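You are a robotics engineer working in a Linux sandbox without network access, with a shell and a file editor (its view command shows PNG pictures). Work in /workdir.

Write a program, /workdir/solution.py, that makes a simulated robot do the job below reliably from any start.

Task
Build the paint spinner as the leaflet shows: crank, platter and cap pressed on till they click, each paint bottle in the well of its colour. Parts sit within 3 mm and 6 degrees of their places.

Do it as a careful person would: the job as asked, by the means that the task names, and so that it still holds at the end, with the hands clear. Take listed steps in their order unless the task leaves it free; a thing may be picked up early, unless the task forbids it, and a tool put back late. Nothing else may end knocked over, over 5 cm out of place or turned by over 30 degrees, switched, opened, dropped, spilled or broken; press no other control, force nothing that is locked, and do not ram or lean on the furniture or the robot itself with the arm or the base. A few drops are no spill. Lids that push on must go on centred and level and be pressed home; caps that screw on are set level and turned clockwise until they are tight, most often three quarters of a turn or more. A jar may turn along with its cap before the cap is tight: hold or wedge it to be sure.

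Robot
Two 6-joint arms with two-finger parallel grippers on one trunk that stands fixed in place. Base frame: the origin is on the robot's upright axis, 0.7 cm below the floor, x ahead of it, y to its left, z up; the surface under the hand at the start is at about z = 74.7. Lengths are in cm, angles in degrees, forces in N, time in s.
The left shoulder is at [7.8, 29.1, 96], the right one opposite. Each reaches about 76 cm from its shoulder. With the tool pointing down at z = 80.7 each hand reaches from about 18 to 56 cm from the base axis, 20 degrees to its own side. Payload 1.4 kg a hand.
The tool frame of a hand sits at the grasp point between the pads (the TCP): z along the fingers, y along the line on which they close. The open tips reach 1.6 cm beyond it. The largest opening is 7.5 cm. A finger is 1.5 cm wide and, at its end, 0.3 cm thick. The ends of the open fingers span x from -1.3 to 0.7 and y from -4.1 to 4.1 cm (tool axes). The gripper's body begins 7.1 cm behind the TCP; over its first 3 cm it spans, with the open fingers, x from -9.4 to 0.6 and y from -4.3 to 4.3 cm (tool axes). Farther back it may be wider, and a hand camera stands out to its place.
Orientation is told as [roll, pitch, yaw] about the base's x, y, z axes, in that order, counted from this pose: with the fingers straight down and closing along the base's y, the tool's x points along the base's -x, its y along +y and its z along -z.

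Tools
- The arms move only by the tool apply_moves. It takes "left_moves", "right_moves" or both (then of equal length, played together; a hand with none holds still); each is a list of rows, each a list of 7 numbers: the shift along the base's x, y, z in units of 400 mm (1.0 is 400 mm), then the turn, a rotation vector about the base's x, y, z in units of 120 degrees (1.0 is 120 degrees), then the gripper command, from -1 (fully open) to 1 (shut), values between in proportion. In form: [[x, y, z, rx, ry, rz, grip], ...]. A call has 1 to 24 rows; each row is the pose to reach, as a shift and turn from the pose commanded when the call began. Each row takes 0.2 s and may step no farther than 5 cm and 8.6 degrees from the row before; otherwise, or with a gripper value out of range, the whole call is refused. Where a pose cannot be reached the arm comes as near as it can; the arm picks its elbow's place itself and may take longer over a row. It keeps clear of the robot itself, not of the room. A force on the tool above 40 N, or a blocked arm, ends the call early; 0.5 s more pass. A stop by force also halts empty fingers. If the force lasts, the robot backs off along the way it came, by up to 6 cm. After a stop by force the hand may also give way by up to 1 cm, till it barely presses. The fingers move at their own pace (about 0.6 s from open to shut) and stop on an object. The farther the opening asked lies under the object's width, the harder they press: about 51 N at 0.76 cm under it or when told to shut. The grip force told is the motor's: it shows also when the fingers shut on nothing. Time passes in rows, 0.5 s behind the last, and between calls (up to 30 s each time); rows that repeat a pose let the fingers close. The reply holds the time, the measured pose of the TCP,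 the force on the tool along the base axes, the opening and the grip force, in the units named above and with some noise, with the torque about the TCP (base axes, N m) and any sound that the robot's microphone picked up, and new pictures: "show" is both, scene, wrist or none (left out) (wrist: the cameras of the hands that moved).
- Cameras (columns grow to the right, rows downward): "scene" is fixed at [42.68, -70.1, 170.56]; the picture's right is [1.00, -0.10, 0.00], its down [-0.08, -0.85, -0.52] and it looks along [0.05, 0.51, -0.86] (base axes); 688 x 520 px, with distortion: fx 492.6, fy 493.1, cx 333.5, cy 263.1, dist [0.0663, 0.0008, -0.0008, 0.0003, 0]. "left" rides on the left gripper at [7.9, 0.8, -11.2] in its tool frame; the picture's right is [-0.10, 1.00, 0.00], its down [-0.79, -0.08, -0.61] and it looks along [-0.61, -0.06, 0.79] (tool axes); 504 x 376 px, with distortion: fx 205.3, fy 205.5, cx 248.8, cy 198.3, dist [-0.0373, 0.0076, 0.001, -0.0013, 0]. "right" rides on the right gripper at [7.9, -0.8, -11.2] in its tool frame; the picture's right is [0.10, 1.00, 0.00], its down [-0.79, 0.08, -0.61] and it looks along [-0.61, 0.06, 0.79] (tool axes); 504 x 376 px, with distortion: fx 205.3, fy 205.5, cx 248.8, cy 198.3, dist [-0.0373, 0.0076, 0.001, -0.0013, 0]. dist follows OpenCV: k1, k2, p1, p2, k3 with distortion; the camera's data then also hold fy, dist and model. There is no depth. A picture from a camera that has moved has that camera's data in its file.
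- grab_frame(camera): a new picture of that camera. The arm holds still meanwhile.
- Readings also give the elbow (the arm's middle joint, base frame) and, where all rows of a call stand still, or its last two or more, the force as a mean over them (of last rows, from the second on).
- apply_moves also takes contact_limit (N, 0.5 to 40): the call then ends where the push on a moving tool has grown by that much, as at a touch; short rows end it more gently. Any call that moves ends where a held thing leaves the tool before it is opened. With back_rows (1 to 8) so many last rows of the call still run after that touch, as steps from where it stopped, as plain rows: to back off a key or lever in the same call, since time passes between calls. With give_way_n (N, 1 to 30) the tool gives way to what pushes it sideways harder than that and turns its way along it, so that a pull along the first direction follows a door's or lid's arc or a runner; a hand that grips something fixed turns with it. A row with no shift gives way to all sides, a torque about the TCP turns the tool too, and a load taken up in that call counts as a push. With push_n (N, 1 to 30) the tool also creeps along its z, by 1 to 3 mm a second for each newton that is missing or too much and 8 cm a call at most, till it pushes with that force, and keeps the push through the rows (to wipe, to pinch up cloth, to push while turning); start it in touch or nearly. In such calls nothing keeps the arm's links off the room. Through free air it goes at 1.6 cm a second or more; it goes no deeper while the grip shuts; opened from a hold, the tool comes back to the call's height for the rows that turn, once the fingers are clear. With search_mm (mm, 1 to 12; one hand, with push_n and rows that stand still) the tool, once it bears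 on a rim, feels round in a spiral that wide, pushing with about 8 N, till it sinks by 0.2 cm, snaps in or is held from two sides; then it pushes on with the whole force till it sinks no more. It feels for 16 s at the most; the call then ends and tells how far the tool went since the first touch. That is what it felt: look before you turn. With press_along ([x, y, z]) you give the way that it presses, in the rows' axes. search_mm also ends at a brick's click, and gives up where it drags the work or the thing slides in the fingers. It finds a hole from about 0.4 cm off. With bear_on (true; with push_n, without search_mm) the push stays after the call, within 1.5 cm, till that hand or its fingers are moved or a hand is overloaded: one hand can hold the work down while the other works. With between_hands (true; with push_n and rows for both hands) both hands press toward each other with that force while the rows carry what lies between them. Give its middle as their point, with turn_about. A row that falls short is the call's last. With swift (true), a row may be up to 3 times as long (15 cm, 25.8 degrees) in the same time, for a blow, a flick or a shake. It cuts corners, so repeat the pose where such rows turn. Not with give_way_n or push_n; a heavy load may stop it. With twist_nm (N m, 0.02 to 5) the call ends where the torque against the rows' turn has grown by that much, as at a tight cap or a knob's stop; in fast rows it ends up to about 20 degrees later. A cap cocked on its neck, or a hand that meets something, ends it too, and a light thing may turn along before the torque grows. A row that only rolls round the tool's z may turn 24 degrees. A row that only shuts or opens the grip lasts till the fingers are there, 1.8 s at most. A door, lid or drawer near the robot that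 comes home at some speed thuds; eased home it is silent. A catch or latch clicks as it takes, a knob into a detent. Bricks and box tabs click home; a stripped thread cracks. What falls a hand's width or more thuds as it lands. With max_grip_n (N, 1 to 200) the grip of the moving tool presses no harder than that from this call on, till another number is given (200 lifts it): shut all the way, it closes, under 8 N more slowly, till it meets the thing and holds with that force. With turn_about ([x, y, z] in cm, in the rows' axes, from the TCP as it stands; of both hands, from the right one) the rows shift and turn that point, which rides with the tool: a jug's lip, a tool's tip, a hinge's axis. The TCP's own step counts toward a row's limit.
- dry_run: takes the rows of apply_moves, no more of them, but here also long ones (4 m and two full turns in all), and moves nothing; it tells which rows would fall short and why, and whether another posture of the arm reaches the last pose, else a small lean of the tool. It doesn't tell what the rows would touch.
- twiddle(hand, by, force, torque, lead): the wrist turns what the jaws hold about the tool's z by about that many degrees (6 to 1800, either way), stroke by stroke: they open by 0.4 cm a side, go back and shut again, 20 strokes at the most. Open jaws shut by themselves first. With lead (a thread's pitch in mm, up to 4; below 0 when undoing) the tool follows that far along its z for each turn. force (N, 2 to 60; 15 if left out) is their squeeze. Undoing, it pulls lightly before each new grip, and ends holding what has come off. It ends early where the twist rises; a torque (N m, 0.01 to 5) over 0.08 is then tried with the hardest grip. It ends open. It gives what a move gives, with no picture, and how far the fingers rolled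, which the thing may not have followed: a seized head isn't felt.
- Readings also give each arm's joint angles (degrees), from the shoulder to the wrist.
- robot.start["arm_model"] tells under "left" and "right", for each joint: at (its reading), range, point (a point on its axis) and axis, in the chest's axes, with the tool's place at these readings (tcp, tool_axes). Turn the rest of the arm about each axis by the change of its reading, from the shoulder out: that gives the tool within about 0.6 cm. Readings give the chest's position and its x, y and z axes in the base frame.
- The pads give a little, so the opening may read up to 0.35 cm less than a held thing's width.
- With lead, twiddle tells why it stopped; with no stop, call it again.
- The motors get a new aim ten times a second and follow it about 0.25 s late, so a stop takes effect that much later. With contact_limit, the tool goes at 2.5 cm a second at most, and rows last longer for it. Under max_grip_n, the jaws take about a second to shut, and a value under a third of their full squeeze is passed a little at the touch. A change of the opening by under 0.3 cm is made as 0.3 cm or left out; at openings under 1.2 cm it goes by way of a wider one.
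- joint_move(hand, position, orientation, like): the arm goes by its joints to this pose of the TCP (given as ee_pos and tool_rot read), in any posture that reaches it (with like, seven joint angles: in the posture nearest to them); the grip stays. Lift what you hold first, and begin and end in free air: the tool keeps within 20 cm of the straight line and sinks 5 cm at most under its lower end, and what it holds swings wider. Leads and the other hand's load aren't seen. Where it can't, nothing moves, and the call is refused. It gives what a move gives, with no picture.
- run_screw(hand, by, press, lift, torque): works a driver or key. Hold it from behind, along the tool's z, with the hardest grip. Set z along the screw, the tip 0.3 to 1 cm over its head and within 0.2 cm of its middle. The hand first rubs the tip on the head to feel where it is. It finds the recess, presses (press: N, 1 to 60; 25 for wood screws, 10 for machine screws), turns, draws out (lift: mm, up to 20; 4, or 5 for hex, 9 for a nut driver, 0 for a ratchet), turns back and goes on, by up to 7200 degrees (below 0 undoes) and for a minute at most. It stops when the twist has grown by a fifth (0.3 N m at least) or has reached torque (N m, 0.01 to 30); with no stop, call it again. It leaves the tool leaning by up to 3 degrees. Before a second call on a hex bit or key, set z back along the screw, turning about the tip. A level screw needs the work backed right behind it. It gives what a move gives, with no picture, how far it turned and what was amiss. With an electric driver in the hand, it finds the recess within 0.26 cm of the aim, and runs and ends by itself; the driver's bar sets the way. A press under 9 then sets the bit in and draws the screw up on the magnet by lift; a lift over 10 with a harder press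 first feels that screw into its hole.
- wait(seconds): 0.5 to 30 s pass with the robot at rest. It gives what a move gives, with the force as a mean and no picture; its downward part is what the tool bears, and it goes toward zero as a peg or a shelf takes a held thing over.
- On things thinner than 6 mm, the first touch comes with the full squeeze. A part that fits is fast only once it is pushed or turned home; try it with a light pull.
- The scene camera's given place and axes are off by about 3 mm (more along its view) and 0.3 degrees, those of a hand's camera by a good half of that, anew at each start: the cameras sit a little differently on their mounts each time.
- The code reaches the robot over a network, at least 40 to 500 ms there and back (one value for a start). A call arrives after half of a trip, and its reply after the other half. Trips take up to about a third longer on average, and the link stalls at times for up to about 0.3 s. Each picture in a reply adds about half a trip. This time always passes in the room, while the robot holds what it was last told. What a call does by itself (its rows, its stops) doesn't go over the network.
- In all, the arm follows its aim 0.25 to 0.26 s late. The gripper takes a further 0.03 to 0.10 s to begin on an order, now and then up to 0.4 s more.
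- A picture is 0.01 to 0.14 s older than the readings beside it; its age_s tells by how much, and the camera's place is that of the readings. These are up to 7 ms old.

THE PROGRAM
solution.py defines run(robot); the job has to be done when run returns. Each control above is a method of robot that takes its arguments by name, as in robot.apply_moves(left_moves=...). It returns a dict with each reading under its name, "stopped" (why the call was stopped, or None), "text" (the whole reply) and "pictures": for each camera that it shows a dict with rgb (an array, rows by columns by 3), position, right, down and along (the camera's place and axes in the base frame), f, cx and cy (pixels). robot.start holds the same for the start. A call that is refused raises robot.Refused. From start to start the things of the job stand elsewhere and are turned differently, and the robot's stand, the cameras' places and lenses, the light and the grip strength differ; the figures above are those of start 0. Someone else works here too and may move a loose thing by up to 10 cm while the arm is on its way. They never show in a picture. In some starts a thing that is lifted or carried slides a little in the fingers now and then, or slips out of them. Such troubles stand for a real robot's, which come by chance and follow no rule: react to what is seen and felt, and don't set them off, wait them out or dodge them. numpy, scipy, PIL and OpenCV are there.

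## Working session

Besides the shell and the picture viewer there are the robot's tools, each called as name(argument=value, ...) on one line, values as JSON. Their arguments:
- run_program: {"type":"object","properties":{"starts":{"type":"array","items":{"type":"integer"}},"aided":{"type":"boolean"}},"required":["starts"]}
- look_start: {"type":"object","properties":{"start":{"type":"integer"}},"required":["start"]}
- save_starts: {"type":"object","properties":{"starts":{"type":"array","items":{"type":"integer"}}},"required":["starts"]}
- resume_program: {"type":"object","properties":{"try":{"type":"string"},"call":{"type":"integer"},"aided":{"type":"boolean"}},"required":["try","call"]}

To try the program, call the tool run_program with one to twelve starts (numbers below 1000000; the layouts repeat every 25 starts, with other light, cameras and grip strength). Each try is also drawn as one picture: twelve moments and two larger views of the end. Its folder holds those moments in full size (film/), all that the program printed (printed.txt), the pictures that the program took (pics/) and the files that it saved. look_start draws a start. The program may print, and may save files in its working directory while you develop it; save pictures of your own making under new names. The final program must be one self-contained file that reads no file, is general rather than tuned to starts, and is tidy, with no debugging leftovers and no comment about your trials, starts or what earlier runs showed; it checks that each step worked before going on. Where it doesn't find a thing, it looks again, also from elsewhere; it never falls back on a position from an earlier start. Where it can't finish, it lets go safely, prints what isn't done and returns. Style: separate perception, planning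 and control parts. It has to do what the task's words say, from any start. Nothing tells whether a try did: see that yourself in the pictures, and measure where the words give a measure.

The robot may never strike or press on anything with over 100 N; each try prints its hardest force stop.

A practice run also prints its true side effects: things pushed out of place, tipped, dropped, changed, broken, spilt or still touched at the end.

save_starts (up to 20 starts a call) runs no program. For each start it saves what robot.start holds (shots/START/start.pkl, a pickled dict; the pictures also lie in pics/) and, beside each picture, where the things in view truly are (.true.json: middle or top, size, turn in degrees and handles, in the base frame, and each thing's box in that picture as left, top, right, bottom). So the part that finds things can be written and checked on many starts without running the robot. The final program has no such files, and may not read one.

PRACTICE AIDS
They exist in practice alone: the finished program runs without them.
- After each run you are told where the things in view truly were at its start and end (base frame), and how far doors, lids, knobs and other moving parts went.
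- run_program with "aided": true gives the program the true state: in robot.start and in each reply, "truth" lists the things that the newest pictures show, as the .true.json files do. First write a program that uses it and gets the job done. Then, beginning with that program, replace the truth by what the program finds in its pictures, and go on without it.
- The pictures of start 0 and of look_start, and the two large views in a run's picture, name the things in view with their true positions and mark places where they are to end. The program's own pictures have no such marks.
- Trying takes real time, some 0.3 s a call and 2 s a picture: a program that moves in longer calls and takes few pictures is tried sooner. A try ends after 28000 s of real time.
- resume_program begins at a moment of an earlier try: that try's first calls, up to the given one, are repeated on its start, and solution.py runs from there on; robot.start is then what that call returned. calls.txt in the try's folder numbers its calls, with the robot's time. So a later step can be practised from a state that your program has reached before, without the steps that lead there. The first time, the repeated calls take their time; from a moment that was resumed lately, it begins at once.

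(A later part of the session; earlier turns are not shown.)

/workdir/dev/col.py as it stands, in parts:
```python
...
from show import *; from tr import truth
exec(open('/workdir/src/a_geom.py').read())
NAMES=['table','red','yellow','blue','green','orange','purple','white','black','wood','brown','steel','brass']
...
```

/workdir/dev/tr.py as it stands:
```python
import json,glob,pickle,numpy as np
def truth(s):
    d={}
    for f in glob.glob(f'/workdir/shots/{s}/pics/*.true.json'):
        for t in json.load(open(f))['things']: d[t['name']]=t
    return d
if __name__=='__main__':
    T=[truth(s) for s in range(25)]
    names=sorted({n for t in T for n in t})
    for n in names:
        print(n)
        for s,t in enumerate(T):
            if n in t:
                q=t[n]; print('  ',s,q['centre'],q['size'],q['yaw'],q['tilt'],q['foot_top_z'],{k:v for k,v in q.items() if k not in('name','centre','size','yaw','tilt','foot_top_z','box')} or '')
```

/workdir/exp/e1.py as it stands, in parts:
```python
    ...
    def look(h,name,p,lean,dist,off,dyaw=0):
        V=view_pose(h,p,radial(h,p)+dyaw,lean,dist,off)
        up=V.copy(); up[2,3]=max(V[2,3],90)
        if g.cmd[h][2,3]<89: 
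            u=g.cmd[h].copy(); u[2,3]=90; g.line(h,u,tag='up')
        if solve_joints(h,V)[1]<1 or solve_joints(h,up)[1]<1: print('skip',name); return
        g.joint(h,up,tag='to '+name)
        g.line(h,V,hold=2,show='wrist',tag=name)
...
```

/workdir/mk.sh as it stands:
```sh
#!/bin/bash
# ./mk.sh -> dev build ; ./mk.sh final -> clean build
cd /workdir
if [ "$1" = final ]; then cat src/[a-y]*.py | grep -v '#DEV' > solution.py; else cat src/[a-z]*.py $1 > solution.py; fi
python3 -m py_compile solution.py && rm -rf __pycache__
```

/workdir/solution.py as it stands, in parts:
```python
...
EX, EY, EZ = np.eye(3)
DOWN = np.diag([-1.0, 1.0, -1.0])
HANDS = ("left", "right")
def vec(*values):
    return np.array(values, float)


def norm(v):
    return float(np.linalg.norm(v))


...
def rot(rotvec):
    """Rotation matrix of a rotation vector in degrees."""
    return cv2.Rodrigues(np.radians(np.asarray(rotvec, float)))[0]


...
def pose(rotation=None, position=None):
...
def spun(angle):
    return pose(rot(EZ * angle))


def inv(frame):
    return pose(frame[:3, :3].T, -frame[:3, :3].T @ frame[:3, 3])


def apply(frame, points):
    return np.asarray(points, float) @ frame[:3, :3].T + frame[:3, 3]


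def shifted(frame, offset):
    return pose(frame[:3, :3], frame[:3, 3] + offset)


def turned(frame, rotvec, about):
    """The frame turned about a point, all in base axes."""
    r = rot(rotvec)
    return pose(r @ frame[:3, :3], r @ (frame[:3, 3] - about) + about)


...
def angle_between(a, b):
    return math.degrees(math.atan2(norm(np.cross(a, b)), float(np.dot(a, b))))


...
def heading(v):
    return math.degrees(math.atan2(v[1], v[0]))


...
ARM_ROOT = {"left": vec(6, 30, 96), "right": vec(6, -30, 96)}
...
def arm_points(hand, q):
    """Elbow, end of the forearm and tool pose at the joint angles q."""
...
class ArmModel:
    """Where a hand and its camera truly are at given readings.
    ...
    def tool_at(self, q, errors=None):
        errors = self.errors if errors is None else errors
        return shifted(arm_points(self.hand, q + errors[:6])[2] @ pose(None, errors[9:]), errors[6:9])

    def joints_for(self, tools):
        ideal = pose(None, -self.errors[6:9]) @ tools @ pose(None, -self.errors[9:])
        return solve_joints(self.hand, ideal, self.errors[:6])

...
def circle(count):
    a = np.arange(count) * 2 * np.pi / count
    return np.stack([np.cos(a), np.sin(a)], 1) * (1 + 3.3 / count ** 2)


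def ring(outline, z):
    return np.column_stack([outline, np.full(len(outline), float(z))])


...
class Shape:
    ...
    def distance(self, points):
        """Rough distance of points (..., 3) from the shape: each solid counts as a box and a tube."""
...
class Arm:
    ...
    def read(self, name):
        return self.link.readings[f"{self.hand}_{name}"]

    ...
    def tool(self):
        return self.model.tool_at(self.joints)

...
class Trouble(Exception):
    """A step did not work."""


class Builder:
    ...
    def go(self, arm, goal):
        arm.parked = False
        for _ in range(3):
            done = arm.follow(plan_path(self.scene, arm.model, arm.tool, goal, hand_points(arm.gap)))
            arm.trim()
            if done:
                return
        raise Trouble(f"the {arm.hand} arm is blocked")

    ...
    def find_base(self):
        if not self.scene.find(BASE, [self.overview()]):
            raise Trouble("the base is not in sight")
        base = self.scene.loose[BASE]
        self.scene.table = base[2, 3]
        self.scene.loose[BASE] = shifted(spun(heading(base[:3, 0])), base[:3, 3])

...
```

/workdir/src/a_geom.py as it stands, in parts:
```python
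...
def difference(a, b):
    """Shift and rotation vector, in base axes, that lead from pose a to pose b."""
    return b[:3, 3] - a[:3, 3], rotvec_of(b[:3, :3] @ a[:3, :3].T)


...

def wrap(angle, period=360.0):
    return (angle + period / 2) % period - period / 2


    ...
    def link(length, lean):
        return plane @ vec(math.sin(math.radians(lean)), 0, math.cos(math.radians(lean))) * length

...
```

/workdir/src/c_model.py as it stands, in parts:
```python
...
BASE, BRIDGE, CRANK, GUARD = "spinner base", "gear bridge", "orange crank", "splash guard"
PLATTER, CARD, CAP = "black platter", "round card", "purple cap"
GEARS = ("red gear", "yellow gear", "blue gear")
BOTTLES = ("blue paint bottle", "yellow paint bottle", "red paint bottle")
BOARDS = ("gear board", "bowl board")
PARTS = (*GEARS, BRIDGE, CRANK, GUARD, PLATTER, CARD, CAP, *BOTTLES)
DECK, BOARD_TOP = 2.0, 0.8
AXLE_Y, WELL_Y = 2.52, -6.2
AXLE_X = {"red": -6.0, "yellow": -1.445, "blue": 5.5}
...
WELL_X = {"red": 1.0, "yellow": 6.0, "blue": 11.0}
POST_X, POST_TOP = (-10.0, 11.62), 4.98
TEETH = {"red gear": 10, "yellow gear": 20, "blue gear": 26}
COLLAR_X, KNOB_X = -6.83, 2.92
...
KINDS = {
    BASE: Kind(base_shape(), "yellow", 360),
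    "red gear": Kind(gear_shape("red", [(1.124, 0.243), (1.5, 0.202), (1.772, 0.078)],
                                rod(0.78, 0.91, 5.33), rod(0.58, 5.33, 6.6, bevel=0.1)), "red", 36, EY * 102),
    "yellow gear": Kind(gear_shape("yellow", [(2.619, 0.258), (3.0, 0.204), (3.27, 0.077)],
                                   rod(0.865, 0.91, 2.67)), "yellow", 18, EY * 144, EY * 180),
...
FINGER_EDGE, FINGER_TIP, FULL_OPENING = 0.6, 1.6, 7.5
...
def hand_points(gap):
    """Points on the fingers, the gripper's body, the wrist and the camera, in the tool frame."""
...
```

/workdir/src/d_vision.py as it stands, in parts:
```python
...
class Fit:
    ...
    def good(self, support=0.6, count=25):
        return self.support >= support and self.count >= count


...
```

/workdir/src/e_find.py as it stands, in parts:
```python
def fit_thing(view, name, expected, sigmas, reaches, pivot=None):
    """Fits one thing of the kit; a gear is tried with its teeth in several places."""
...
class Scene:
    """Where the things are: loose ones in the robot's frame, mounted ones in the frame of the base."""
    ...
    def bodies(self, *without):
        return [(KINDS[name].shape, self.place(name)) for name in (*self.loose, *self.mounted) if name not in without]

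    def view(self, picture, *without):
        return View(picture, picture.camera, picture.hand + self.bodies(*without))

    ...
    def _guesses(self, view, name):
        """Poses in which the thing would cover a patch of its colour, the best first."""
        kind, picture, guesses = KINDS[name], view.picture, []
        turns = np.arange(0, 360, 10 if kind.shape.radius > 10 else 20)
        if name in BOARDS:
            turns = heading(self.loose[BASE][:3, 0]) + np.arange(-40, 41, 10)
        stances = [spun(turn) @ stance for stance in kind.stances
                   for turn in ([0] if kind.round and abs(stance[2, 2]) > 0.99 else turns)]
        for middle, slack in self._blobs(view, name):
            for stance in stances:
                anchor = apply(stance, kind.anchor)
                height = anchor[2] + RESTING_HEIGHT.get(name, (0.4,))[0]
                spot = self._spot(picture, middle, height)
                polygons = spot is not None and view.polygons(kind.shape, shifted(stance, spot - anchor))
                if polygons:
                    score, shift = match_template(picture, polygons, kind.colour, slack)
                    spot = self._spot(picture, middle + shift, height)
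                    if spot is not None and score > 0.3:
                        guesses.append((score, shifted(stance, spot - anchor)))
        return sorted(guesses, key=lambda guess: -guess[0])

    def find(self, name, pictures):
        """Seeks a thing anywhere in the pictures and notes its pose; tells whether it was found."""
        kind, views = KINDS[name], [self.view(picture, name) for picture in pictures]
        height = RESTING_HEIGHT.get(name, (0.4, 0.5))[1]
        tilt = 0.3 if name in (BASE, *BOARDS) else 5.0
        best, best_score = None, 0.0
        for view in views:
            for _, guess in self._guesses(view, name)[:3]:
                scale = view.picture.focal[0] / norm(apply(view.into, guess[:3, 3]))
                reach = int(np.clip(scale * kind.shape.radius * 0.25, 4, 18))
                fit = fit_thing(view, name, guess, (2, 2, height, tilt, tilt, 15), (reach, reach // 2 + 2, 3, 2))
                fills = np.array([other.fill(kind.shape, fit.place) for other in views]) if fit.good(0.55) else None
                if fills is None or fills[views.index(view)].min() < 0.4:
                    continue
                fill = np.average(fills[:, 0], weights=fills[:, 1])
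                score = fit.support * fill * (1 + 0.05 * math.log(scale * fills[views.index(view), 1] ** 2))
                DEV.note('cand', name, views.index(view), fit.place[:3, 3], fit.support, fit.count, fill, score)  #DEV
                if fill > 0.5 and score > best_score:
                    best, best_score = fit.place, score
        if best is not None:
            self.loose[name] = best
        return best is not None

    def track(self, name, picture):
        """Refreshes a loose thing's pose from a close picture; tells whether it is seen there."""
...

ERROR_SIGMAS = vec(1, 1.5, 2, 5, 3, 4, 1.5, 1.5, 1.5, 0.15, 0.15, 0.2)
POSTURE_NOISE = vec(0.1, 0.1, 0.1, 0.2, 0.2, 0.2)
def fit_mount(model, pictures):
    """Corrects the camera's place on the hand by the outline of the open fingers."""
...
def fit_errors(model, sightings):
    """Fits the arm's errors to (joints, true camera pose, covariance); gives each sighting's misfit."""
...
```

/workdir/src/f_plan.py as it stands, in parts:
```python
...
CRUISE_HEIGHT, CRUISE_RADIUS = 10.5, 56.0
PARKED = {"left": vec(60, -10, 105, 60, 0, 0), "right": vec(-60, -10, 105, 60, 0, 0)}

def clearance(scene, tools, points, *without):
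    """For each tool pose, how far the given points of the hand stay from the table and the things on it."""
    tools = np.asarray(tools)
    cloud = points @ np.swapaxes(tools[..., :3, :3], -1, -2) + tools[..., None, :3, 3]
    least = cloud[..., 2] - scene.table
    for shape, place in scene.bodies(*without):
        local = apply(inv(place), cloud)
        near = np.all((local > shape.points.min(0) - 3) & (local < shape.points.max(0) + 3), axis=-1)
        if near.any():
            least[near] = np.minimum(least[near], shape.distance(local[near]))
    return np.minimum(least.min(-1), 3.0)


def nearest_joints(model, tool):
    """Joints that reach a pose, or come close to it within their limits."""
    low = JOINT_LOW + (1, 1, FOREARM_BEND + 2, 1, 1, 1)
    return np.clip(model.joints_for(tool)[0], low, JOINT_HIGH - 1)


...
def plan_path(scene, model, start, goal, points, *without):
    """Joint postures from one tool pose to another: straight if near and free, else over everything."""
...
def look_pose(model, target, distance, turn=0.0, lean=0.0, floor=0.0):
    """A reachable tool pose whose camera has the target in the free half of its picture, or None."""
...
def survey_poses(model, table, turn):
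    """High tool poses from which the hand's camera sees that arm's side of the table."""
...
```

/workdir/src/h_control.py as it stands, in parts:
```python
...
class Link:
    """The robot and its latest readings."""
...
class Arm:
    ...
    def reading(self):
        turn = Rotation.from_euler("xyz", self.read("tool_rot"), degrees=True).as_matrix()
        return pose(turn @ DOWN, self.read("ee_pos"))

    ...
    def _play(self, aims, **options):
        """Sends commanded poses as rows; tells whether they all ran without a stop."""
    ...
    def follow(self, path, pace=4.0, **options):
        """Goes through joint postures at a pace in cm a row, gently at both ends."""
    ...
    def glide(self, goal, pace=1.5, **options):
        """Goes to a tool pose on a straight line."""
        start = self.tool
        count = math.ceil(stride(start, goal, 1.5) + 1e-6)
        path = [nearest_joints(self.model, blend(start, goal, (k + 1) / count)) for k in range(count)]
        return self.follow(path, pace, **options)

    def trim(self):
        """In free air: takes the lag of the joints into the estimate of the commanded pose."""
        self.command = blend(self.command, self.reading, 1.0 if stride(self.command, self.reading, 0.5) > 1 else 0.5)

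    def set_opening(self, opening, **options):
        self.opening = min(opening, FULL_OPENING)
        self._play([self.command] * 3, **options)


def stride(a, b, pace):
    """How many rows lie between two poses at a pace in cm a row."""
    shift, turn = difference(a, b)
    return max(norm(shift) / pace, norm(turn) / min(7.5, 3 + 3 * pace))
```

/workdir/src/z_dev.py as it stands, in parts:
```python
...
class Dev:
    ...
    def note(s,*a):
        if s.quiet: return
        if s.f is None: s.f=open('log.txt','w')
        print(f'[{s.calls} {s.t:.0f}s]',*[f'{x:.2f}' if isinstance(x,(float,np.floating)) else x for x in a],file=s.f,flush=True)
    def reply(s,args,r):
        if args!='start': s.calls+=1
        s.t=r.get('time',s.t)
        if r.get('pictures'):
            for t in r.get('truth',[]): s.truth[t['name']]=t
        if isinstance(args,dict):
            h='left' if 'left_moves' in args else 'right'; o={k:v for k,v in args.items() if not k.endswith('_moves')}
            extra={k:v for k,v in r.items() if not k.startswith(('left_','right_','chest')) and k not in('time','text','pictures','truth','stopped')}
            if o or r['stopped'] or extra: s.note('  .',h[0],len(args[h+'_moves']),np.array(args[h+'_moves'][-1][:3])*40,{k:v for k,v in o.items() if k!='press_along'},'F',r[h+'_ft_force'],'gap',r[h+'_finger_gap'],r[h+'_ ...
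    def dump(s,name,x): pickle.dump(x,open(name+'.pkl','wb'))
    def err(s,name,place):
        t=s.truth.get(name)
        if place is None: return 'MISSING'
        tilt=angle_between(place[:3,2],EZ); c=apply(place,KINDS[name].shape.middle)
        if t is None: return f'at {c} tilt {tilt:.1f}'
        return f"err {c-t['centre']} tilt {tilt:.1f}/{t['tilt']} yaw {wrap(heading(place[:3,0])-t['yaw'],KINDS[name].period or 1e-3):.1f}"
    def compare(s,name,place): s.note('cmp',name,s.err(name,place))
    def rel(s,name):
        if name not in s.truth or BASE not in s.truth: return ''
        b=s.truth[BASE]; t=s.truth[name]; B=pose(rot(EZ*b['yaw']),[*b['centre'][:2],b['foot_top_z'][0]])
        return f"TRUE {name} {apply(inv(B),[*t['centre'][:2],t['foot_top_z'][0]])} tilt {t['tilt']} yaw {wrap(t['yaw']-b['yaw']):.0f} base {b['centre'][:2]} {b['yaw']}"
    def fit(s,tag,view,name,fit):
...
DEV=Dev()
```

View /workdir/view/v.png

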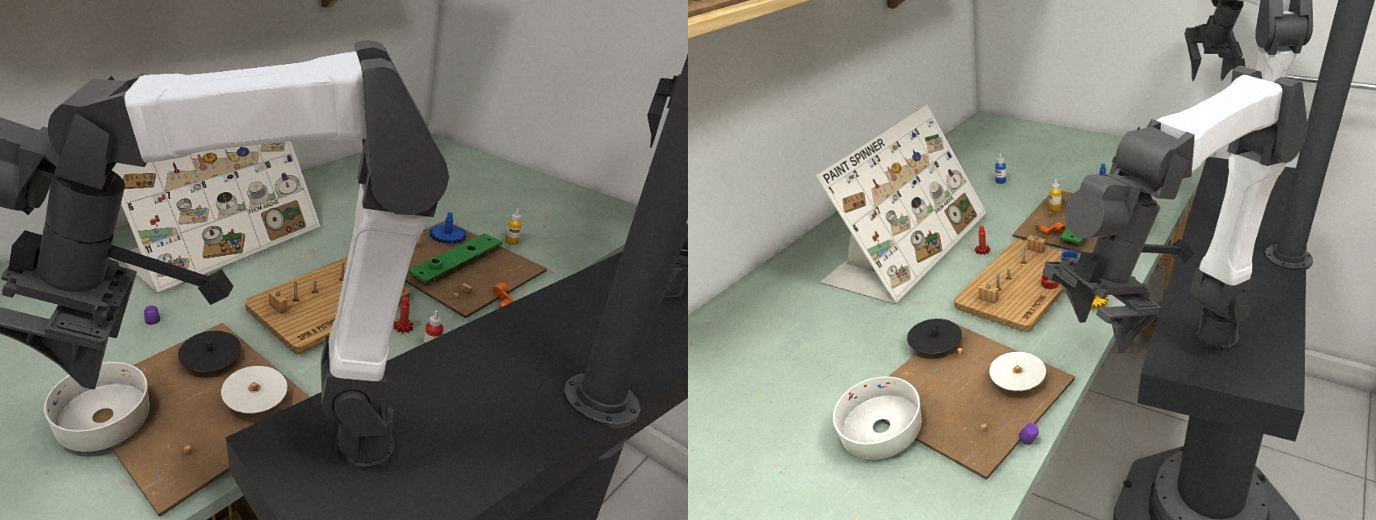

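```bash
cd /workdir && python3 - <<'E'
p='src/e_find.py'; s=open(p).read()
s=s.replace('''        if name in BOARDS:
            turns = heading(self.loose[BASE][:3, 0]) + np.arange(-40, 41, 10)
''','')
s=s.replace('''        kind, picture, guesses = KINDS[name], view.picture, []
''','''        kind, picture, guesses = KINDS[name], view.picture, []
        if name in BOARDS:
            return self._board_guesses(name)
''')
s=s.replace('''        return sorted(guesses, key=lambda guess: -guess[0])
''','''        return [place for _, place in sorted(guesses, key=lambda guess: -guess[0] - 0.03 * guess[1][2, 2])[:3]]

    def _board_guesses(self, name):
        """A board lies under the part that it holds up, and faces about the same way as the base."""
        part, spot = BOARDS[name]
        if part not in self.loose:
            return []
        under = vec(*self.loose[part][:2, 3], self.table)
        facing = heading(self.loose[BASE if KINDS[part].round else part][:3, 0])
        return [shifted(spun(facing + turn), under) @ pose(None, -spot) for turn in (0, -12, 12)]
''')
s=s.replace("for _, guess in self._guesses(view, name)[:3]:","for guess in self._guesses(view, name):")
s=s.replace('''                DEV.note('cand\'''','''                score -= 0.03 * ((fit.place[2, 3] - guess[2, 3]) ** 2 + 1 - guess[2, 2])
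                DEV.note('cand\'''')
s=s.replace("ERROR_SIGMAS = vec(1, 1.5, 2, 5, 3, 4, 1.5, 1.5, 1.5,","ERROR_SIGMAS = vec(10, 1.5, 2, 5, 3, 4, 10, 10, 10,")
s+='''

def settle_frame(model, sightings, base, level):
    """Takes out of the arm's errors what is an error in the base's pose, and gives that pose.

    The readings of the tool's place are right on average. The height is only touched if level is set.
    """
    base = turned(base, -EZ * model.errors[0], ARM_ROOT[model.hand] + model.errors[6:9])
    model.errors[0] = 0
    drift = np.mean([model.tool_at(q)[:3, 3] - arm_points(model.hand, q)[2][:3, 3] for q, _, _ in sightings], axis=0)
    drift *= (1, 1, level)
    model.errors[6:9] -= drift
    return shifted(base, -drift)
'''
open(p,'w').write(s)
p='src/c_model.py'; s=open(p).read()
s=s.replace('BOARDS = ("gear board", "bowl board")','BOARDS = {"gear board": (BRIDGE, vec(0, -0.5, 0)), "bowl board": (CARD, vec(6.8, -6, 0))}')
open(p,'w').write(s)
p='src/f_plan.py'; s=open(p).read()
a=s.index('def clearance'); b=s.index('def nearest_joints')
s=s[:a]+'''def distances(scene, cloud, *without):
    """How far points are from the table and the things on it, counted up to 3 cm."""
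    least = np.minimum(cloud[..., 2] - scene.table, 3.0)
    low, high = cloud.reshape(-1, 3).min(0), cloud.reshape(-1, 3).max(0)
    for shape, place in scene.bodies(*without):
        middle = apply(place, shape.middle)
        if norm(middle - np.clip(middle, low, high)) < shape.radius + 3:
            local = apply(inv(place), cloud)
            near = np.all((local > shape.points.min(0) - 3) & (local < shape.points.max(0) + 3), axis=-1)
            least[near] = np.minimum(least[near], shape.distance(local[near]))
    return least


def clearance(scene, tools, points, *without):
    """For each tool pose, the least distance of the given points of the hand."""
    tools = np.asarray(tools)
    return distances(scene, points @ np.swapaxes(tools[..., :3, :3], -1, -2) + tools[..., None, :3, 3], *without).min(-1)


'''+s[b:]
open(p,'w').write(s)
p='src/z_dev.py'; s=open(p).read()
s=s.replace("('left_','right_','chest')","('left_','right_','chest','left joints','right joints')")
open(p,'w').write(s)
E
cat > src/g_grasp.py <<'E'


# =====================================================================
# Planning: grips, and ways from where a part lies to its seat
# =====================================================================

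class Grip:
    """A tool pose in a part's frame: the point lies between the pads, inset from the fingertips."""

    def __init__(self, point, width, lean, spin=0.0, tilt=0.0, inset=0.6, cost=0.0):
        rotation = rot(EZ * spin) @ rot(EX * tilt) @ rot(-EY * lean) @ DOWN
        self.tool = pose(rotation, vec(*point) - rotation[:, 2] * (FINGER_TIP - inset))
        self.point, self.width, self.cost = vec(*point), width, cost


class Job:
    """A part's seat on the base, how far above it the part begins to engage, and how to hold the part."""

    def __init__(self, seat, entry, grips, squeeze=200):
        self.seat, self.entry, self.grips, self.squeeze = pose(None, seat), entry, grips, squeeze


LEANS = (-20, -10, 0, 10, 18, 25, 30, 35, 40, 45, 50, 55, 60, 65, 70, 80, 90, 100, 110, 120, 130)


def shaft_grips(height, width, **options):
    return [Grip((0, 0, height), width, lean, **options) for lean in LEANS]


def on_axle(colour, height):
    return vec(AXLE_X[colour], AXLE_Y, height)


JOBS = {
    "red gear": Job(on_axle("red", 2.1), 4.0, shaft_grips(3.0, 1.56) + shaft_grips(4.5, 1.56, cost=1.0)),
    "yellow gear": Job(on_axle("yellow", 2.1), 2.4, shaft_grips(2.05, 1.73)),
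    "blue gear": Job(on_axle("blue", 2.1), 4.0, shaft_grips(2.6, 1.76) + shaft_grips(3.6, 1.76, cost=1.0)),
    BRIDGE: Job(vec(np.mean(POST_X), AXLE_Y, POST_TOP), 3.75,
                [Grip((-1, 0, 0.28), 4.96, lean, spin, tilt, 0.75, (tilt / 8) ** 2)
                 for lean in range(-20, 46, 5) for spin in (0, 180) for tilt in (-10, -5, 0, 5, 10)]),
    CRANK: Job(on_axle("blue", 6.43), 1.5,
               [Grip((KNOB_X, 0, 3.3), 1.6, lean, spin, inset=0.45) for lean in LEANS for spin in (90, 270)]),
    GUARD: Job(on_axle("red", 5.55), 3.15,
               [Grip((0, side * 6.7, 3.0), 0.3, lean, 0, -side * 4.4, cost=((lean - 23) / 25) ** 2)
                for lean in range(0, 56, 5) for side in (1, -1)]),
    PLATTER: Job(on_axle("red", 7.43), 1.3, shaft_grips(2.9, 1.2)),
    CAP: Job(on_axle("red", 9.38), 1.65, shaft_grips(1.4, 2.56)),
    **{name: Job(vec(WELL_X[KINDS[name].colour], WELL_Y, DECK), 1.65,
                 shaft_grips(4.4, 3.02) + shaft_grips(6.4, 1.82, inset=0.45, cost=2.0), 20) for name in BOTTLES},
}
SPINS = np.arange(0, 360, 10)
OPEN_TO_TAKE, OPEN_TO_LEAVE = 1.8, 1.2


def variants(name, place):
    """The poses that are all the same to a gripper."""
    if not KINDS[name].round:
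        return np.array([place])
    return np.array([place @ spun(heading(place[2, :2]) + spin) for spin in SPINS])


def seats(scene, name):
    seat = scene.place(BASE) @ JOBS[name].seat
    return np.array([seat @ spun(spin) for spin in ((0,) if name == BRIDGE else SPINS)])


def shortfall(value, wanted):
    return np.clip(1 - value / wanted, 0, None) ** 2


def rate(scene, model, name, tools, lift, gaps=None):
    """The cost of each tool pose (poses, grips): infinite where out of reach or, given the gaps, in collision."""
    q, margin = model.joints_for(tools)
    margin = np.minimum(margin, model.joints_for(pose(None, EZ * lift) @ tools)[1] + 2)
    slant = np.degrees(np.arccos(np.clip(-tools[..., 2, 2], -1, 1)))
    cost = 4 * shortfall(margin, 16) + ((slant - 10) / 40) ** 2 + 0.3 * (q[..., 5] / 90) ** 2 + 0.2 * (q[..., 4] / 45) ** 2
    if name != CARD:
        cost += 10 * tools[..., 2, 1] ** 2
    cost[margin < 3] = np.inf
    for column, gap in enumerate(gaps or ()):
        rows = np.isfinite(cost[:, column])
        if rows.any():
            points = hand_points(gap)
            tips, bulk = (clearance(scene, tools[rows, column], points[pick], name)
                          for pick in (points[:, 2] > -0.5, points[:, 2] <= -0.5))
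            cost[rows, column] += np.where(np.minimum(tips, bulk) < 0, np.inf, 4 * shortfall(tips, 0.6) + 6 * shortfall(bulk, 1.4))
    return cost


def free_spots(scene, name, area):
    """Level, empty places within the area of the kit where a part can be put down."""
    radius = np.linalg.norm(KINDS[name].shape.points[:, :2], axis=1).max() + 1.0
    disc = np.concatenate([ring(circle(int(5 * r) + 1) * r, 0) for r in np.arange(radius, 0, -0.9)])
    grid = np.array([(x, y, scene.table + level) for x in range(24, 64, 2) for y in range(-50, 51, 2)
                     for level in (0, BOARD_TOP) if cv2.pointPolygonTest(area, (x, y), True) > radius - 1.5])
    room = distances(scene, grid[:, None] + disc + EZ * 0.6, name)
    return grid[(room.min(1) > 0.3) & (room.max(1) < 0.9)]


class Transfer:
    """One carry: this arm takes the part with this grip, for its seat or for a spot on the way."""

    def __init__(self, cost, model, grip, take, spot):
        self.cost, self.model, self.grip, self.take, self.spot = cost, model, grip, take, spot


class TransferPlanner:
    def __init__(self, scene, models, name, area):
        self.scene, self.models, self.name, self.area = scene, models, name, area
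        self.job = JOBS[name]
        self.grips = np.array([grip.tool for grip in self.job.grips])

    def _rate(self, poses, lift, opening=None):
        """Costs by (arm, pose, grip)."""
        gaps = opening and [grip.width + opening for grip in self.job.grips]
        return np.array([rate(self.scene, model, self.name, poses[:, None] @ self.grips, lift, gaps)
                         for model in self.models]) + [grip.cost / 2 for grip in self.job.grips]

    def _rests(self, spot):
        """For each way to rest at a spot, its poses."""
        kind = KINDS[self.name]
        if kind.round:
            return [variants(self.name, pose(None, spot))]
        middle = pose(None, -kind.shape.middle)
        return [np.array([shifted(spun(spin) @ pose(stance[:3, :3], EZ * apply(stance, kind.shape.middle)[2]) @ middle, spot)
                          for spin in SPINS]) for stance in kind.stances[self.name == CRANK:]]

    def _via(self, poses, from_source, to_seat, opening=None):
        """The cheapest way over one rest: cost, first arm, pose and first grip."""
        there = self._rate(poses, 2.0, opening)
        onward = (there + to_seat[:, None]).min((0, 2))
        total = there + from_source[:, None] + (onward.min() if KINDS[self.name].round else onward[:, None])
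        return (total.min() + 3.0, *np.unravel_index(total.argmin(), total.shape))

    def plan(self, tool=None):
        """The first carry of the cheapest way, favouring the tool's present attitude; None if there is none."""
        sources = variants(self.name, self.scene.place(self.name))
        takes = sources[:, None] @ self.grips
        at_source = self._rate(sources, 2.0, OPEN_TO_TAKE)
        if tool is not None:
            at_source -= 1.0 * (np.einsum("pgij,ij->pg", takes[..., :3, :3], tool[:3, :3]) > 2.98)
        from_source = at_source.min(1)
        to_seat = self._rate(seats(self.scene, self.name), self.job.entry + 1, OPEN_TO_LEAVE).min(1)
        direct = from_source + to_seat
        cost, (arm, grip), spot = direct.min(), np.unravel_index(direct.argmin(), direct.shape), None
        if cost > from_source.min() + to_seat.min() + 3.0:
            rests = [poses for spot in free_spots(self.scene, self.name, self.area) for poses in self._rests(spot)]
            rough = [self._via(poses, from_source, to_seat)[0] for poses in rests]
            for k in np.argsort(rough)[:60]:
                if rough[k] > cost - 0.5:
                    break
                way = self._via(rests[k], from_source, to_seat, OPEN_TO_TAKE)
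                if way[0] < cost:
                    cost, arm, grip, spot = way[0], way[1], way[3], rests[k][way[2]]
        if not np.isfinite(cost):
            return None
        return Transfer(cost, self.models[arm], self.job.grips[grip], takes[at_source[arm, :, grip].argmin(), grip], spot)


def meshing_spin(scene, name):
    """The turn on the base at which a gear's teeth fall between those of the gear before it."""
    before = GEARS[GEARS.index(name) - 1]
    return 180 + (180 - heading(scene.mounted[before][:3, 0]) * TEETH[before]) / TEETH[name]


def choose_seat(scene, model, name, held, width):
    """The pose on the base that suits the part as it sits in the hand; None if none is in reach."""
    job = JOBS[name]
    spins = np.arange(0, 360, 5.0)
    if name == BRIDGE:
        spins = vec(0)
    elif name in GEARS[1:]:
        spins = meshing_spin(scene, name) + np.arange(TEETH[name]) * KINDS[name].period
    poses = np.array([job.seat @ spun(spin) for spin in spins])
    cost = rate(scene, model, name, (scene.place(BASE) @ poses @ inv(held))[:, None], job.entry + 1, [width + OPEN_TO_LEAVE])
    return poses[cost.argmin()] if np.isfinite(cost.min()) else None
E
cat > dev/t_plan.py <<'E'
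import os; os.environ['OPENBLAS_NUM_THREADS']='1'
import sys; sys.path.insert(0,'/workdir/dev')
exec(open('/workdir/solution.py').read())
from tr import truth
DEV.quiet=True
def scene_of(s,flip=0):
    T=truth(s); sc=Scene(); sc.table=T[BASE]['foot_top_z'][0]
    for n,t in T.items():
        if n not in KINDS: continue
        k=KINDS[n]; st=k.stances[0] if t['tilt']<60 else k.stances[1+flip*(n==CRANK)]
        P=spun(t['yaw'])@st; sc.loose[n]=shifted(P,t['centre']-apply(P,k.shape.middle))
        if t['tilt']<3: sc.loose[n][2,3]=t['foot_top_z'][0]
    return sc
if __name__=='__main__':
  M=[ArmModel(h,pose(None,[7.9,0,-11.2])) for h in HANDS]
  names=eval(sys.argv[1]) if len(sys.argv)>1 else list(JOBS)
  for s in range(25):
    sc=scene_of(s,s%2); o=[]; t0=time.time()
    if len(sys.argv)>2: sc.loose[BASE]=shifted(sc.loose[BASE],eval(sys.argv[2]))
    area=kit_area(sc)
    for n in JOBS:
        if n in sc.loose and n in names:
            p=TransferPlanner(sc,M,n,area).plan()
            o.append('NONE'.ljust(11) if p is None else f"{p.model.hand[0]}{angle_between(p.take[:3,2],-EZ):.0f}{'' if p.spot is None else 'v'} {p.cost:.1f}".ljust(11))
        elif n in names: o.append('-'.ljust(11))
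        sc.loose.pop(n,0); sc.mounted[n]=JOBS[n].seat
    print(f'{s:2d}',*o,round(time.time()-t0))
E
cat >> src/f_plan.py <<'E'


def kit_area(scene):
    """The outline round all that stands on the table: within it there is sure to be table."""
    return cv2.convexHull(np.concatenate([apply(place, shape.points)[:, :2] for shape, place in scene.bodies()]).astype(np.float32))
E
./mk.sh; time python3 dev/t_plan.py
```

```text
 0 r60 7.6     r35 0.9     r50 2.3     r45 9.7     NONE        l16 0.3     l18 0.1     l18 0.1     r10 0.0     r18 0.1     r25 0.4     3
 1 r25 0.4     r25 0.4     r18 0.1     r25 0.9     NONE        l16 0.3     l30 0.8     l10 0.0     r10 0.0     r10 0.0     r25 0.4     3
 2 l25 0.3     r40 1.1     r30 0.5     r40 2.0     r20 3.2     l20 0.3     l25 0.3     l25 0.3     r10 0.0     r10 0.0     r25 0.4     3
 3 l10 0.0     r30 0.6     r18 0.2     l35 1.3     r25 3.1     l16 0.3     l10 0.0     l18 0.1     r30 0.5     r10 0.0     l0 0.3      3
 4 r25 0.3     r25 0.4     r25 0.5     r25 0.9     r20v 7.6    l20 0.3     l25 0.3     l25 0.3     r10 0.0     r10 0.0     r25 0.4     5
 5 r18 0.1     r30 0.6     r25 0.3     r15 0.5     NONE        l20 0.3     l18 0.1     l18 0.1     r10 0.0     NONE        r25 0.4     3
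 6 r25 0.3     r55 7.7     r10 0.0     r20 0.8     r0v 6.9     l20 0.3     l18 0.1     l18 0.1     r30 0.5     r18 0.1     r25 0.4     4
 7 l35 0.8     l10 0.1     r25 0.3     l30 1.3     NONE        l20 0.3     l10 0.0     l10 0.1     r40 1.1     r10 0.0     r25 0.4     3
 8 l10 0.0     r45 1.5     r40 1.1     l40 1.9     r25 2.9     l20 0.3     l18 0.1     l10 0.0     l10 0.0     r18 0.3     l0 0.3      3
 9 l55 5.4     r45 1.9     r40 1.1     l40 4.6     r20 3.4     l16 0.3     l10 0.0     l10 0.0     r18 0.1     l10 0.1     l25 0.7     3
10 l25 0.3     r25 0.5     r35 1.1     r30 1.4     NONE        l20 0.3     l25 0.3     l25 0.3     r10 0.0     r10 0.0     r35 2.0     3
11 r40 1.5     r35 0.9     r25 0.4     r40 5.8     r30 2.8     l25 0.7     l18 0.1     l18 0.1     r10 0.0     r10 0.0     r25 0.4     3
12 r25 0.3     r25 0.5     r30 0.5     r20 1.0     r20 2.9     l16 0.3     l25 0.3     l25 0.3     r10 0.0     r10 0.0     r25 0.4     3
13 r55 3.4     r18 0.3     r10 0.0     r20 0.7     r35 5.7     l16 0.3     l25 0.3     l18 0.1     r18 0.1     NONE        r45 1.7     10
14 r35 0.8     r40 1.1     r30 0.5     r45 3.5     r35 5.6     l16 0.3     l18 0.1     l18 0.1     r10 0.0     r25 0.4     r25 2.9     3
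15 r37 5.4     r25 0.5     r18 0.1     r30 1.0     r35 2.7     l20 0.3     l10 0.0     NONE        r10 0.0     r10 0.0     r45 1.8     3
16 r30 0.5     r25 0.4     r40 1.1     r30 1.1     l10v 6.0    l16 0.3     l10 0.0     l10 0.0     r10 0.0     r10 0.0     r25 0.4     5
17 l30 0.5     r35 0.8     r25 0.3     r45 2.4     r25 2.2     l20 0.3     l30 0.5     l30 0.5     r10 0.0     r10 0.0     r25 0.4     2
18 l40 1.6     r40 1.5     r30 0.7     l25 0.7     NONE        l20 0.3     l10 0.0     l10 0.0     l10 0.0     r18 0.1     r25 0.4     3
19 r25 0.3     r25 0.4     r10 0.0     r20 0.6     r20v 5.9    l16 0.3     l10 0.0     l35 1.2     r10 0.0     r10 0.0     r25 0.4     4
20 l30 0.5     r50 2.2     r40 1.1     NONE        r30 2.6     l35 1.2     l25 0.3     l25 0.3     r18 0.1     r30 2.2     NONE        2
21 l18 0.1     r18 0.3     r18 0.1     r20 0.6     l20 3.8     l16 0.3     l25 0.3     l18 0.1     r10 0.0     r35 2.1     r25 0.4     4
22 l18 0.1     r30 0.6     r18 0.1     r35 1.5     r10 4.4     l16 0.3     l18 0.1     l18 0.1     NONE        r25 0.3     r35 0.9     12
23 l25 0.3     l30 0.7     r45 1.7     NONE        r35 5.9     l20 0.3     l25 0.3     l25 0.3     r50 2.0     r35 0.9     l25 0.7     2
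24 r25 0.3     r50 2.1     r25 0.3     r20 0.8     r10 4.9     l20 0.3     l18 0.2     r25 0.3     r10 0.0     r10 0.0     r25 0.4     3
real	1m34.346s
user	1m34.176s
sys	0m0.104s
```

```bash
cd /workdir && cat > src/i_task.py <<'E'


# =====================================================================
# Control: moving about and looking
# =====================================================================

class Trouble(Exception):
    """A step did not work."""


class Load:
    """A part in a hand, and its pose in the tool frame."""

    def __init__(self, arm, name, grip, held):
        self.arm, self.name, self.grip, self.held = arm, name, grip, held
        self.gap = arm.gap

    @property
    def place(self):
        return self.arm.tool @ self.held

    def tool_for(self, place):
        return place @ inv(self.held)


# Views of the base for calibrating an arm: place along the base, distance, turn and lean.
CALIBRATION_VIEWS = ((0, 32, 0, 10), (-5, 24, 50, 20), (4, 22, 25, 45), (0, 22, 0, 0), (-4, 22, -25, 40), (5, 24, -50, 15))


class Bench:
    """Both arms and what they know of the table."""

    def __init__(self, robot):
        self.link, self.scene = Link(robot), Scene()
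        self.arms = [Arm(self.link, hand) for hand in HANDS]
        self.load, self.area = None, None

    def travel(self, arm, goal):
        for other in self.arms:
            if other is not arm:
                self.park(other)
        self._go(arm, goal)

    def _go(self, arm, goal):
        arm.parked, points, without = False, hand_points(arm.gap), ()
        if self.load and self.load.arm is arm:
            own = KINDS[self.load.name].shape.points
            points, without = np.concatenate([points, apply(self.load.held, own[::len(own) // 150 + 1])]), (self.load.name,)
        for _ in range(3):
            done = arm.follow(plan_path(self.scene, arm.model, arm.tool, goal, points, *without), 3.0 if without else 4.0)
            arm.trim()
            if done:
                return
        raise Trouble(f"the {arm.hand} arm is blocked")

    def park(self, arm):
        if not arm.parked:
            self._go(arm, arm.model.tool_at(PARKED[arm.hand]))
            arm.parked = True

    def tour(self, arm, turn=0.0):
        pictures = []
        for goal in survey_poses(arm.model, self.scene.table, turn):
            self.travel(arm, goal)
            pictures.append(arm.picture())
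        return pictures

    def look_at(self, arm, target, distance, turn=0.0, lean=10.0):
        goal = look_pose(arm.model, target, distance, turn, lean, self.scene.table + CRUISE_HEIGHT + 2.5)
        if goal is not None:
            self.travel(arm, goal)
        return arm.picture()

    def _spot_base(self, arm):
        """Finds the base roughly, with an arm that is not yet calibrated."""
        for target in ((50, 5), (50, -10), (50, 20), (62, 5), (38, 5)):
            if self.scene.find(BASE, [self.look_at(arm, vec(*target, self.scene.table), 40)], tilt=4.0):
                self.scene.loose[BASE] = levelled(self.scene.loose[BASE], self.scene.table)
                return
        if not self.scene.find(BASE, [self.link.picture("scene")]):
            raise Trouble("the base is not in sight")

    def _sight_base(self, arm):
        """Fits the arm's errors to views of the base; gives the sightings if they agree."""
        base, sightings, pictures = self.scene.loose[BASE], [], []
        for along, *way in CALIBRATION_VIEWS:
            pictures.append(self.look_at(arm, apply(base, (along, 0, DECK)), *way))
            view = self.scene.view(pictures[-1], BASE)
            fit = fit_thing(view, BASE, base, (1, 1, 1, 4, 4, 4), (30, 20, 12, 7, 4, 3, 2)[bool(sightings):],
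                            pose(None, arm.tool[:3, 3]))
            DEV.fit('calib', view, BASE, fit)  #DEV
            if fit.good(0.55, 120):
                sightings.append((arm.joints, base @ inv(fit.place) @ view.camera, fit.covariance))
                fit_errors(arm.model, sightings)
        fit_mount(arm.model, pictures)
        return sightings if len(sightings) >= 4 and fit_errors(arm.model, sightings).max() < 5 else None

    def calibrate(self, arm, first):
        for attempt in range(4):
            arm.model.errors[:] = 0
            if first or attempt:
                self._spot_base(arm)
            sightings = self._sight_base(arm)
            if sightings:
                if first or attempt:
                    self.scene.loose[BASE] = settle_frame(arm.model, sightings, self.scene.loose[BASE], first)
                    self.scene.table = self.scene.loose[BASE][2, 3]
                DEV.note('errors', arm.hand, arm.model.errors, DEV.err(BASE, self.scene.loose[BASE]))  #DEV
                return
        raise Trouble(f"the {arm.hand} arm's views of the base do not agree")

    def survey(self):
        pictures = []
        for arm in self.arms:
            self.calibrate(arm, not pictures)
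            pictures += self.tour(arm)
        DEV.dump('survey', (self.scene.table, self.scene.loose, [(p.data, p.camera, p.hand[0][1]) for p in pictures], self.link.tints, DEV.truth))  #DEV
        for name in (*PARTS, *BOARDS):
            self.scene.find(name, pictures)
            DEV.compare(name, self.scene.place(name))  #DEV
        self.area = kit_area(self.scene)

    def seek(self, name):
        """Looks for a lost thing: where it last was, then all over the table."""
        last = self.scene.loose.pop(name, None) if name != BASE else self.scene.loose[BASE]
        arms = self.arms if last is None or last[1, 3] > 0 else self.arms[::-1]
        for turn in (0, 40, -40) if last is not None else ():
            if self.scene.find(name, [self.look_at(arms[0], last[:3, 3], 30, turn)]):
                return
        for turn in (0, 18):
            for arm in arms:
                if self.scene.find(name, self.tour(arm, turn) + [self.link.picture("scene")]):
                    return
        raise Trouble(f"the {name} is not in sight")

    def spot(self, name, picture):
        """Brings the pose of a thing and of its neighbours up to date."""
        if not self.scene.track(name, picture):
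            self.seek(name)
            return False
        return True

    def sight_base(self, picture):
        """Fits the base in a close picture."""
        scene, tool = self.scene, picture.hand[0][1]
        view, expected = scene.view(picture, BASE), levelled(scene.loose[BASE], scene.table)
        fit = fit_thing(view, BASE, expected, (0.4, 0.4, 0.12, 0.25, 0.25, 1.0), (9, 5, 3, 2), pose(None, tool[:3, 3]))
        DEV.fit('base', view, BASE, fit)  #DEV
        if fit.good(0.55, 50):
            scene.loose[BASE] = fit.place
            return True
        return False

    def sight_load(self, picture, loose=1.0):
        """Fits the held part in a picture."""
        load = self.load
        view, pivot = self.scene.view(picture, load.name), load.arm.tool @ pose(None, EZ * 0.8)
        fit = fit_thing(view, load.name, load.place, vec(0.3, 0.15, 0.3, 3, 6, 4) * loose, (9, 5, 3, 2), pivot)
        DEV.fit('held', view, load.name, fit)  #DEV
        DEV.note('   held change', *difference(load.held, inv(load.arm.tool) @ fit.place), 'grip point', apply(inv(load.arm.tool) @ fit.place, load.grip.point))  #DEV
        if fit.good(0.65, 30):
            load.held = inv(load.arm.tool) @ fit.place
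        self.scene.loose[load.name] = load.place
        return fit.good(0.65, 30)


# =====================================================================
# Control: the job, step by step
# =====================================================================

class Builder(Bench):
    def approach(self, name):
        """Brings an open hand over the part, and plans the carry from a close look."""
        scene, arm, fresh = self.scene, None, False
        for _ in range(7):
            if name not in scene.loose:
                self.seek(name)
            planner = TransferPlanner(scene, [each.model for each in self.arms], name, self.area)
            plan = planner.plan(arm.tool if arm else None)
            if plan is None:
                raise Trouble(f"no grip on the {name} is in reach")
            DEV.note('plan', name, plan.model.hand, plan.cost, 'slant', angle_between(plan.take[:3, 2], -EZ), plan.model.joints_for(plan.take)[0], None if plan.spot is None else plan.spot[:3, 3])  #DEV
            arm, hover = self.arms[HANDS.index(plan.model.hand)], shifted(plan.take, EZ * 5.5)
            if fresh and stride(arm.tool, arm.model.tool_at(nearest_joints(arm.model, hover)), 1.0) < 2:
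                return arm, plan
            if arm.opening < FULL_OPENING:
                arm.set_opening(FULL_OPENING)
            self.travel(arm, hover)
            fresh = self.spot(name, arm.picture())
        raise Trouble(f"the {name} does not stay put")

    def take(self, name):
        arm, plan = self.approach(name)
        arm.set_opening(plan.grip.width + OPEN_TO_TAKE)
        arm.settle(shifted(plan.take, EZ * 4.5), 0.3)
        if not arm.glide(shifted(plan.take, EZ * 0.2), contact_limit=7):
            arm.settle(shifted(plan.take, EZ * 5.5), 0.5)
            raise Trouble(f"the hand met something on its way to the {name}")
        arm.settle(plan.take, 0.15)
        arm.set_opening(0, max_grip_n=JOBS[name].squeeze)
        self.load = Load(arm, name, plan.grip, inv(arm.tool) @ self.scene.loose[name])
        if abs(arm.gap - plan.grip.width) > 0.5:
            raise Trouble(f"the fingers did not close on the {name}")
        arm.settle(shifted(arm.tool, EZ * 3), 0.5)
        if not self.sight_load(arm.picture()):
            raise Trouble(f"the {name} is not seen in the hand")
        return plan

    def release(self):
        load, self.load = self.load, None
        self.scene.loose[load.name] = load.place
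        load.arm.set_opening(load.arm.gap + OPEN_TO_LEAVE)
        load.arm.settle(shifted(load.arm.tool, EZ * 5), 0.5)

    def put_down(self, spot):
        load = self.load
        self.travel(load.arm, load.tool_for(shifted(spot, EZ * 1.5)))
        load.arm.glide(load.tool_for(shifted(spot, EZ * -0.5)), 0.3, contact_limit=4)
        self.release()

    def miss(self, seat):
        """Where the held part is, from its seat, in the axes of the base."""
        return (inv(self.scene.place(BASE)) @ self.load.place)[:3, 3] - seat[:3, 3]

    def over(self, seat, height):
        return self.load.tool_for(self.scene.place(BASE) @ shifted(seat, EZ * height))

    def sight(self):
        picture = self.load.arm.picture()
        if not self.sight_load(picture, 0.6):
            raise Trouble(f"the {self.load.name} is not seen in the hand")
        if not self.sight_base(picture):
            raise Trouble("the base is not where it was")

    def insert(self):
        load, job = self.load, JOBS[self.load.name]
        arm, name = load.arm, load.name
        seat = choose_seat(self.scene, arm.model, name, load.held, load.gap)
        self.travel(arm, self.over(seat, job.entry + 2.0))
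        self.sight()
        arm.settle(self.over(seat, job.entry + 0.6), 0.2)
        self.sight()
        for attempt in range(3):
            arm.settle(self.over(seat, job.entry + 0.4), 0.12, 5)
            DEV.note('hover', self.miss(seat))  #DEV
            arm.glide(self.over(seat, -0.5), 0.25, contact_limit=5)
            DEV.note('touch', self.miss(seat))  #DEV
            self.sight()
            DEV.note('seen', self.miss(seat), DEV.rel(name))  #DEV
            for _ in range(2):
                if self.miss(seat)[2] > 0.25 or name in (CRANK, PLATTER, CAP) and not _:
                    arm._play([arm.command] * 2, push_n=28 if name in (CRANK, PLATTER, CAP) else 8, search_mm=4, press_along=[0, 0, -1])
                    DEV.note('searched', self.miss(seat))  #DEV
                    self.sight()
                    DEV.note('seen', self.miss(seat), DEV.rel(name))  #DEV
            if self.miss(seat)[2] < 0.4:
                break
        arm.relax()
        self.release()
        picture = arm.picture()
        self.sight_base(picture)
        self.scene.track(name, picture)
        self.scene.mounted[name] = inv(self.scene.place(BASE)) @ self.scene.loose.pop(name)
        DEV.note('MOUNTED', self.scene.mounted[name][:3, 3], DEV.rel(name))  #DEV

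    def mount(self, name):
        while True:
            plan = self.take(name)
            if plan.spot is None:
                return self.insert()
            self.put_down(plan.spot)


def run(robot):
    DEV.reply('start', robot.start)  #DEV
    builder = Builder(robot)
    builder.survey()
    for name in JOBS:
        try:
            builder.mount(name)
        except Trouble as trouble:
            DEV.note('TROUBLE', trouble)
            if builder.load:
                builder.release()
E
python3 - <<'E'
p='/workdir/src/h_control.py'; s=open(p).read()
s=s.replace('''    def set_opening(''','''    def settle(self, goal, tolerance, tries=3):
        """Goes to a tool pose in free air, and corrects what the soft joints leave over."""
        goal = self.model.tool_at(nearest_joints(self.model, goal))
        for _ in range(tries):
            self.glide(goal)
            self.trim()
            if norm(difference(self.tool, goal)[0]) < tolerance:
                return

    def relax(self):
        """Raises the command till the hand no longer presses down."""
        for _ in range(5):
            if self.read("ft_force")[2] < 4:
                return
            self._play([shifted(self.command, EZ * min(self.read("ft_force")[2] / 25, 1.5))])
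            self.command[:3, 3] = self.reading[:3, 3]

    def set_opening(''')
open(p,'w').write(s)
p='/workdir/src/e_find.py'; s=open(p).read()
s=s.replace("def find(self, name, pictures):","def find(self, name, pictures, tilt=None):").replace("tilt = 0.3 if name in (BASE, *BOARDS) else 5.0","tilt = tilt or (0.3 if name in (BASE, *BOARDS) else 5.0)")
open(p,'w').write(s)
p='/workdir/src/a_geom.py'; s=open(p).read()
s=s.replace('''def wrap(''','''def levelled(frame, height):
    return shifted(spun(heading(frame[:3, 0])), vec(frame[0, 3], frame[1, 3], height))


def wrap(''')
open(p,'w').write(s)
E
./mk.sh
```

```text
(no output)
```

run_program(starts=[3], aided=true)

```text
start 3: the program ran to its end; ended at 494 s after 256 calls; force stops 0; side effects: none; picture: runs/011_start3/film.png
truly, at the start (base frame, cm): spinner base middle [45.4, 9.3, 77.4], turned -85.0 degrees; red gear middle [31.5, 2.0, 77.7], turned -6.0 degrees; yellow gear middle [56.5, -16.4, 76.5], turned 58.0 degrees; blue gear middle [51.6, -27.6, 78.1], turned -84.0 degrees; gear bridge middle [41.9, -21.0, 77.3], turned -84.0 degrees; splash guard middle [39.2, 53.5, 77.5], turned 8.0 degrees; round card middle [29.8, 33.2, 77.5], turned -82.0 degrees; red paint bottle middle [24.0, 1.7, 78.6], turned -80.0 degrees; yellow paint bottle middle [42.3, -38.7, 78.6], turned -137.0 degrees; blue paint bottle middle [64.9, -28.0, 78.6], turned 133.0 degrees; orange crank middle [27.3, -18.8, 75.8], turned -171.0 degrees; black platter middle [42.6, 35.0, 77.0], turned -82.0 degrees; purple cap middle [59.2, 39.4, 75.7], turned 31.0 degrees; bowl board middle [34.8, 40.7, 76.4], turned -82.0 degrees; gear board middle [42.4, -21.0, 75.5], turned -84.0 degrees
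truly, at the end (base frame, cm): spinner base middle [45.4, 9.3, 77.4], turned -85.0 degrees; yellow gear middle [47.8, 10.9, 77.8], turned 139.0 degrees; blue gear middle [48.4, 4.0, 79.4], turned -50.0 degrees; gear bridge middle [48.0, 8.7, 80.3], turned -85.0 degrees; splash guard middle [47.4, 15.4, 82.3], turned -42.0 degrees; round card middle [29.8, 33.2, 77.5], turned -82.0 degrees; red paint bottle middle [39.4, 7.8, 80.6], turned -111.0 degrees; yellow paint bottle middle [39.8, 2.7, 80.6], turned -61.0 degrees; blue paint bottle middle [40.2, -2.2, 80.6], turned 166.0 degrees; orange crank middle [27.3, -18.8, 75.8], turned -171.0 degrees; black platter middle [47.3, 15.5, 83.8], turned -109.0 degrees; purple cap middle [59.3, 39.5, 75.7], turned 31.0 degrees; gear board middle [42.5, -21.2, 75.5], turned -85.0 degrees; bowl board middle [34.8, 40.7, 76.4], turned -82.0 degrees; spinner leaflet middle [78.9, 16.2, 87.6], turned -83.0 degrees
```

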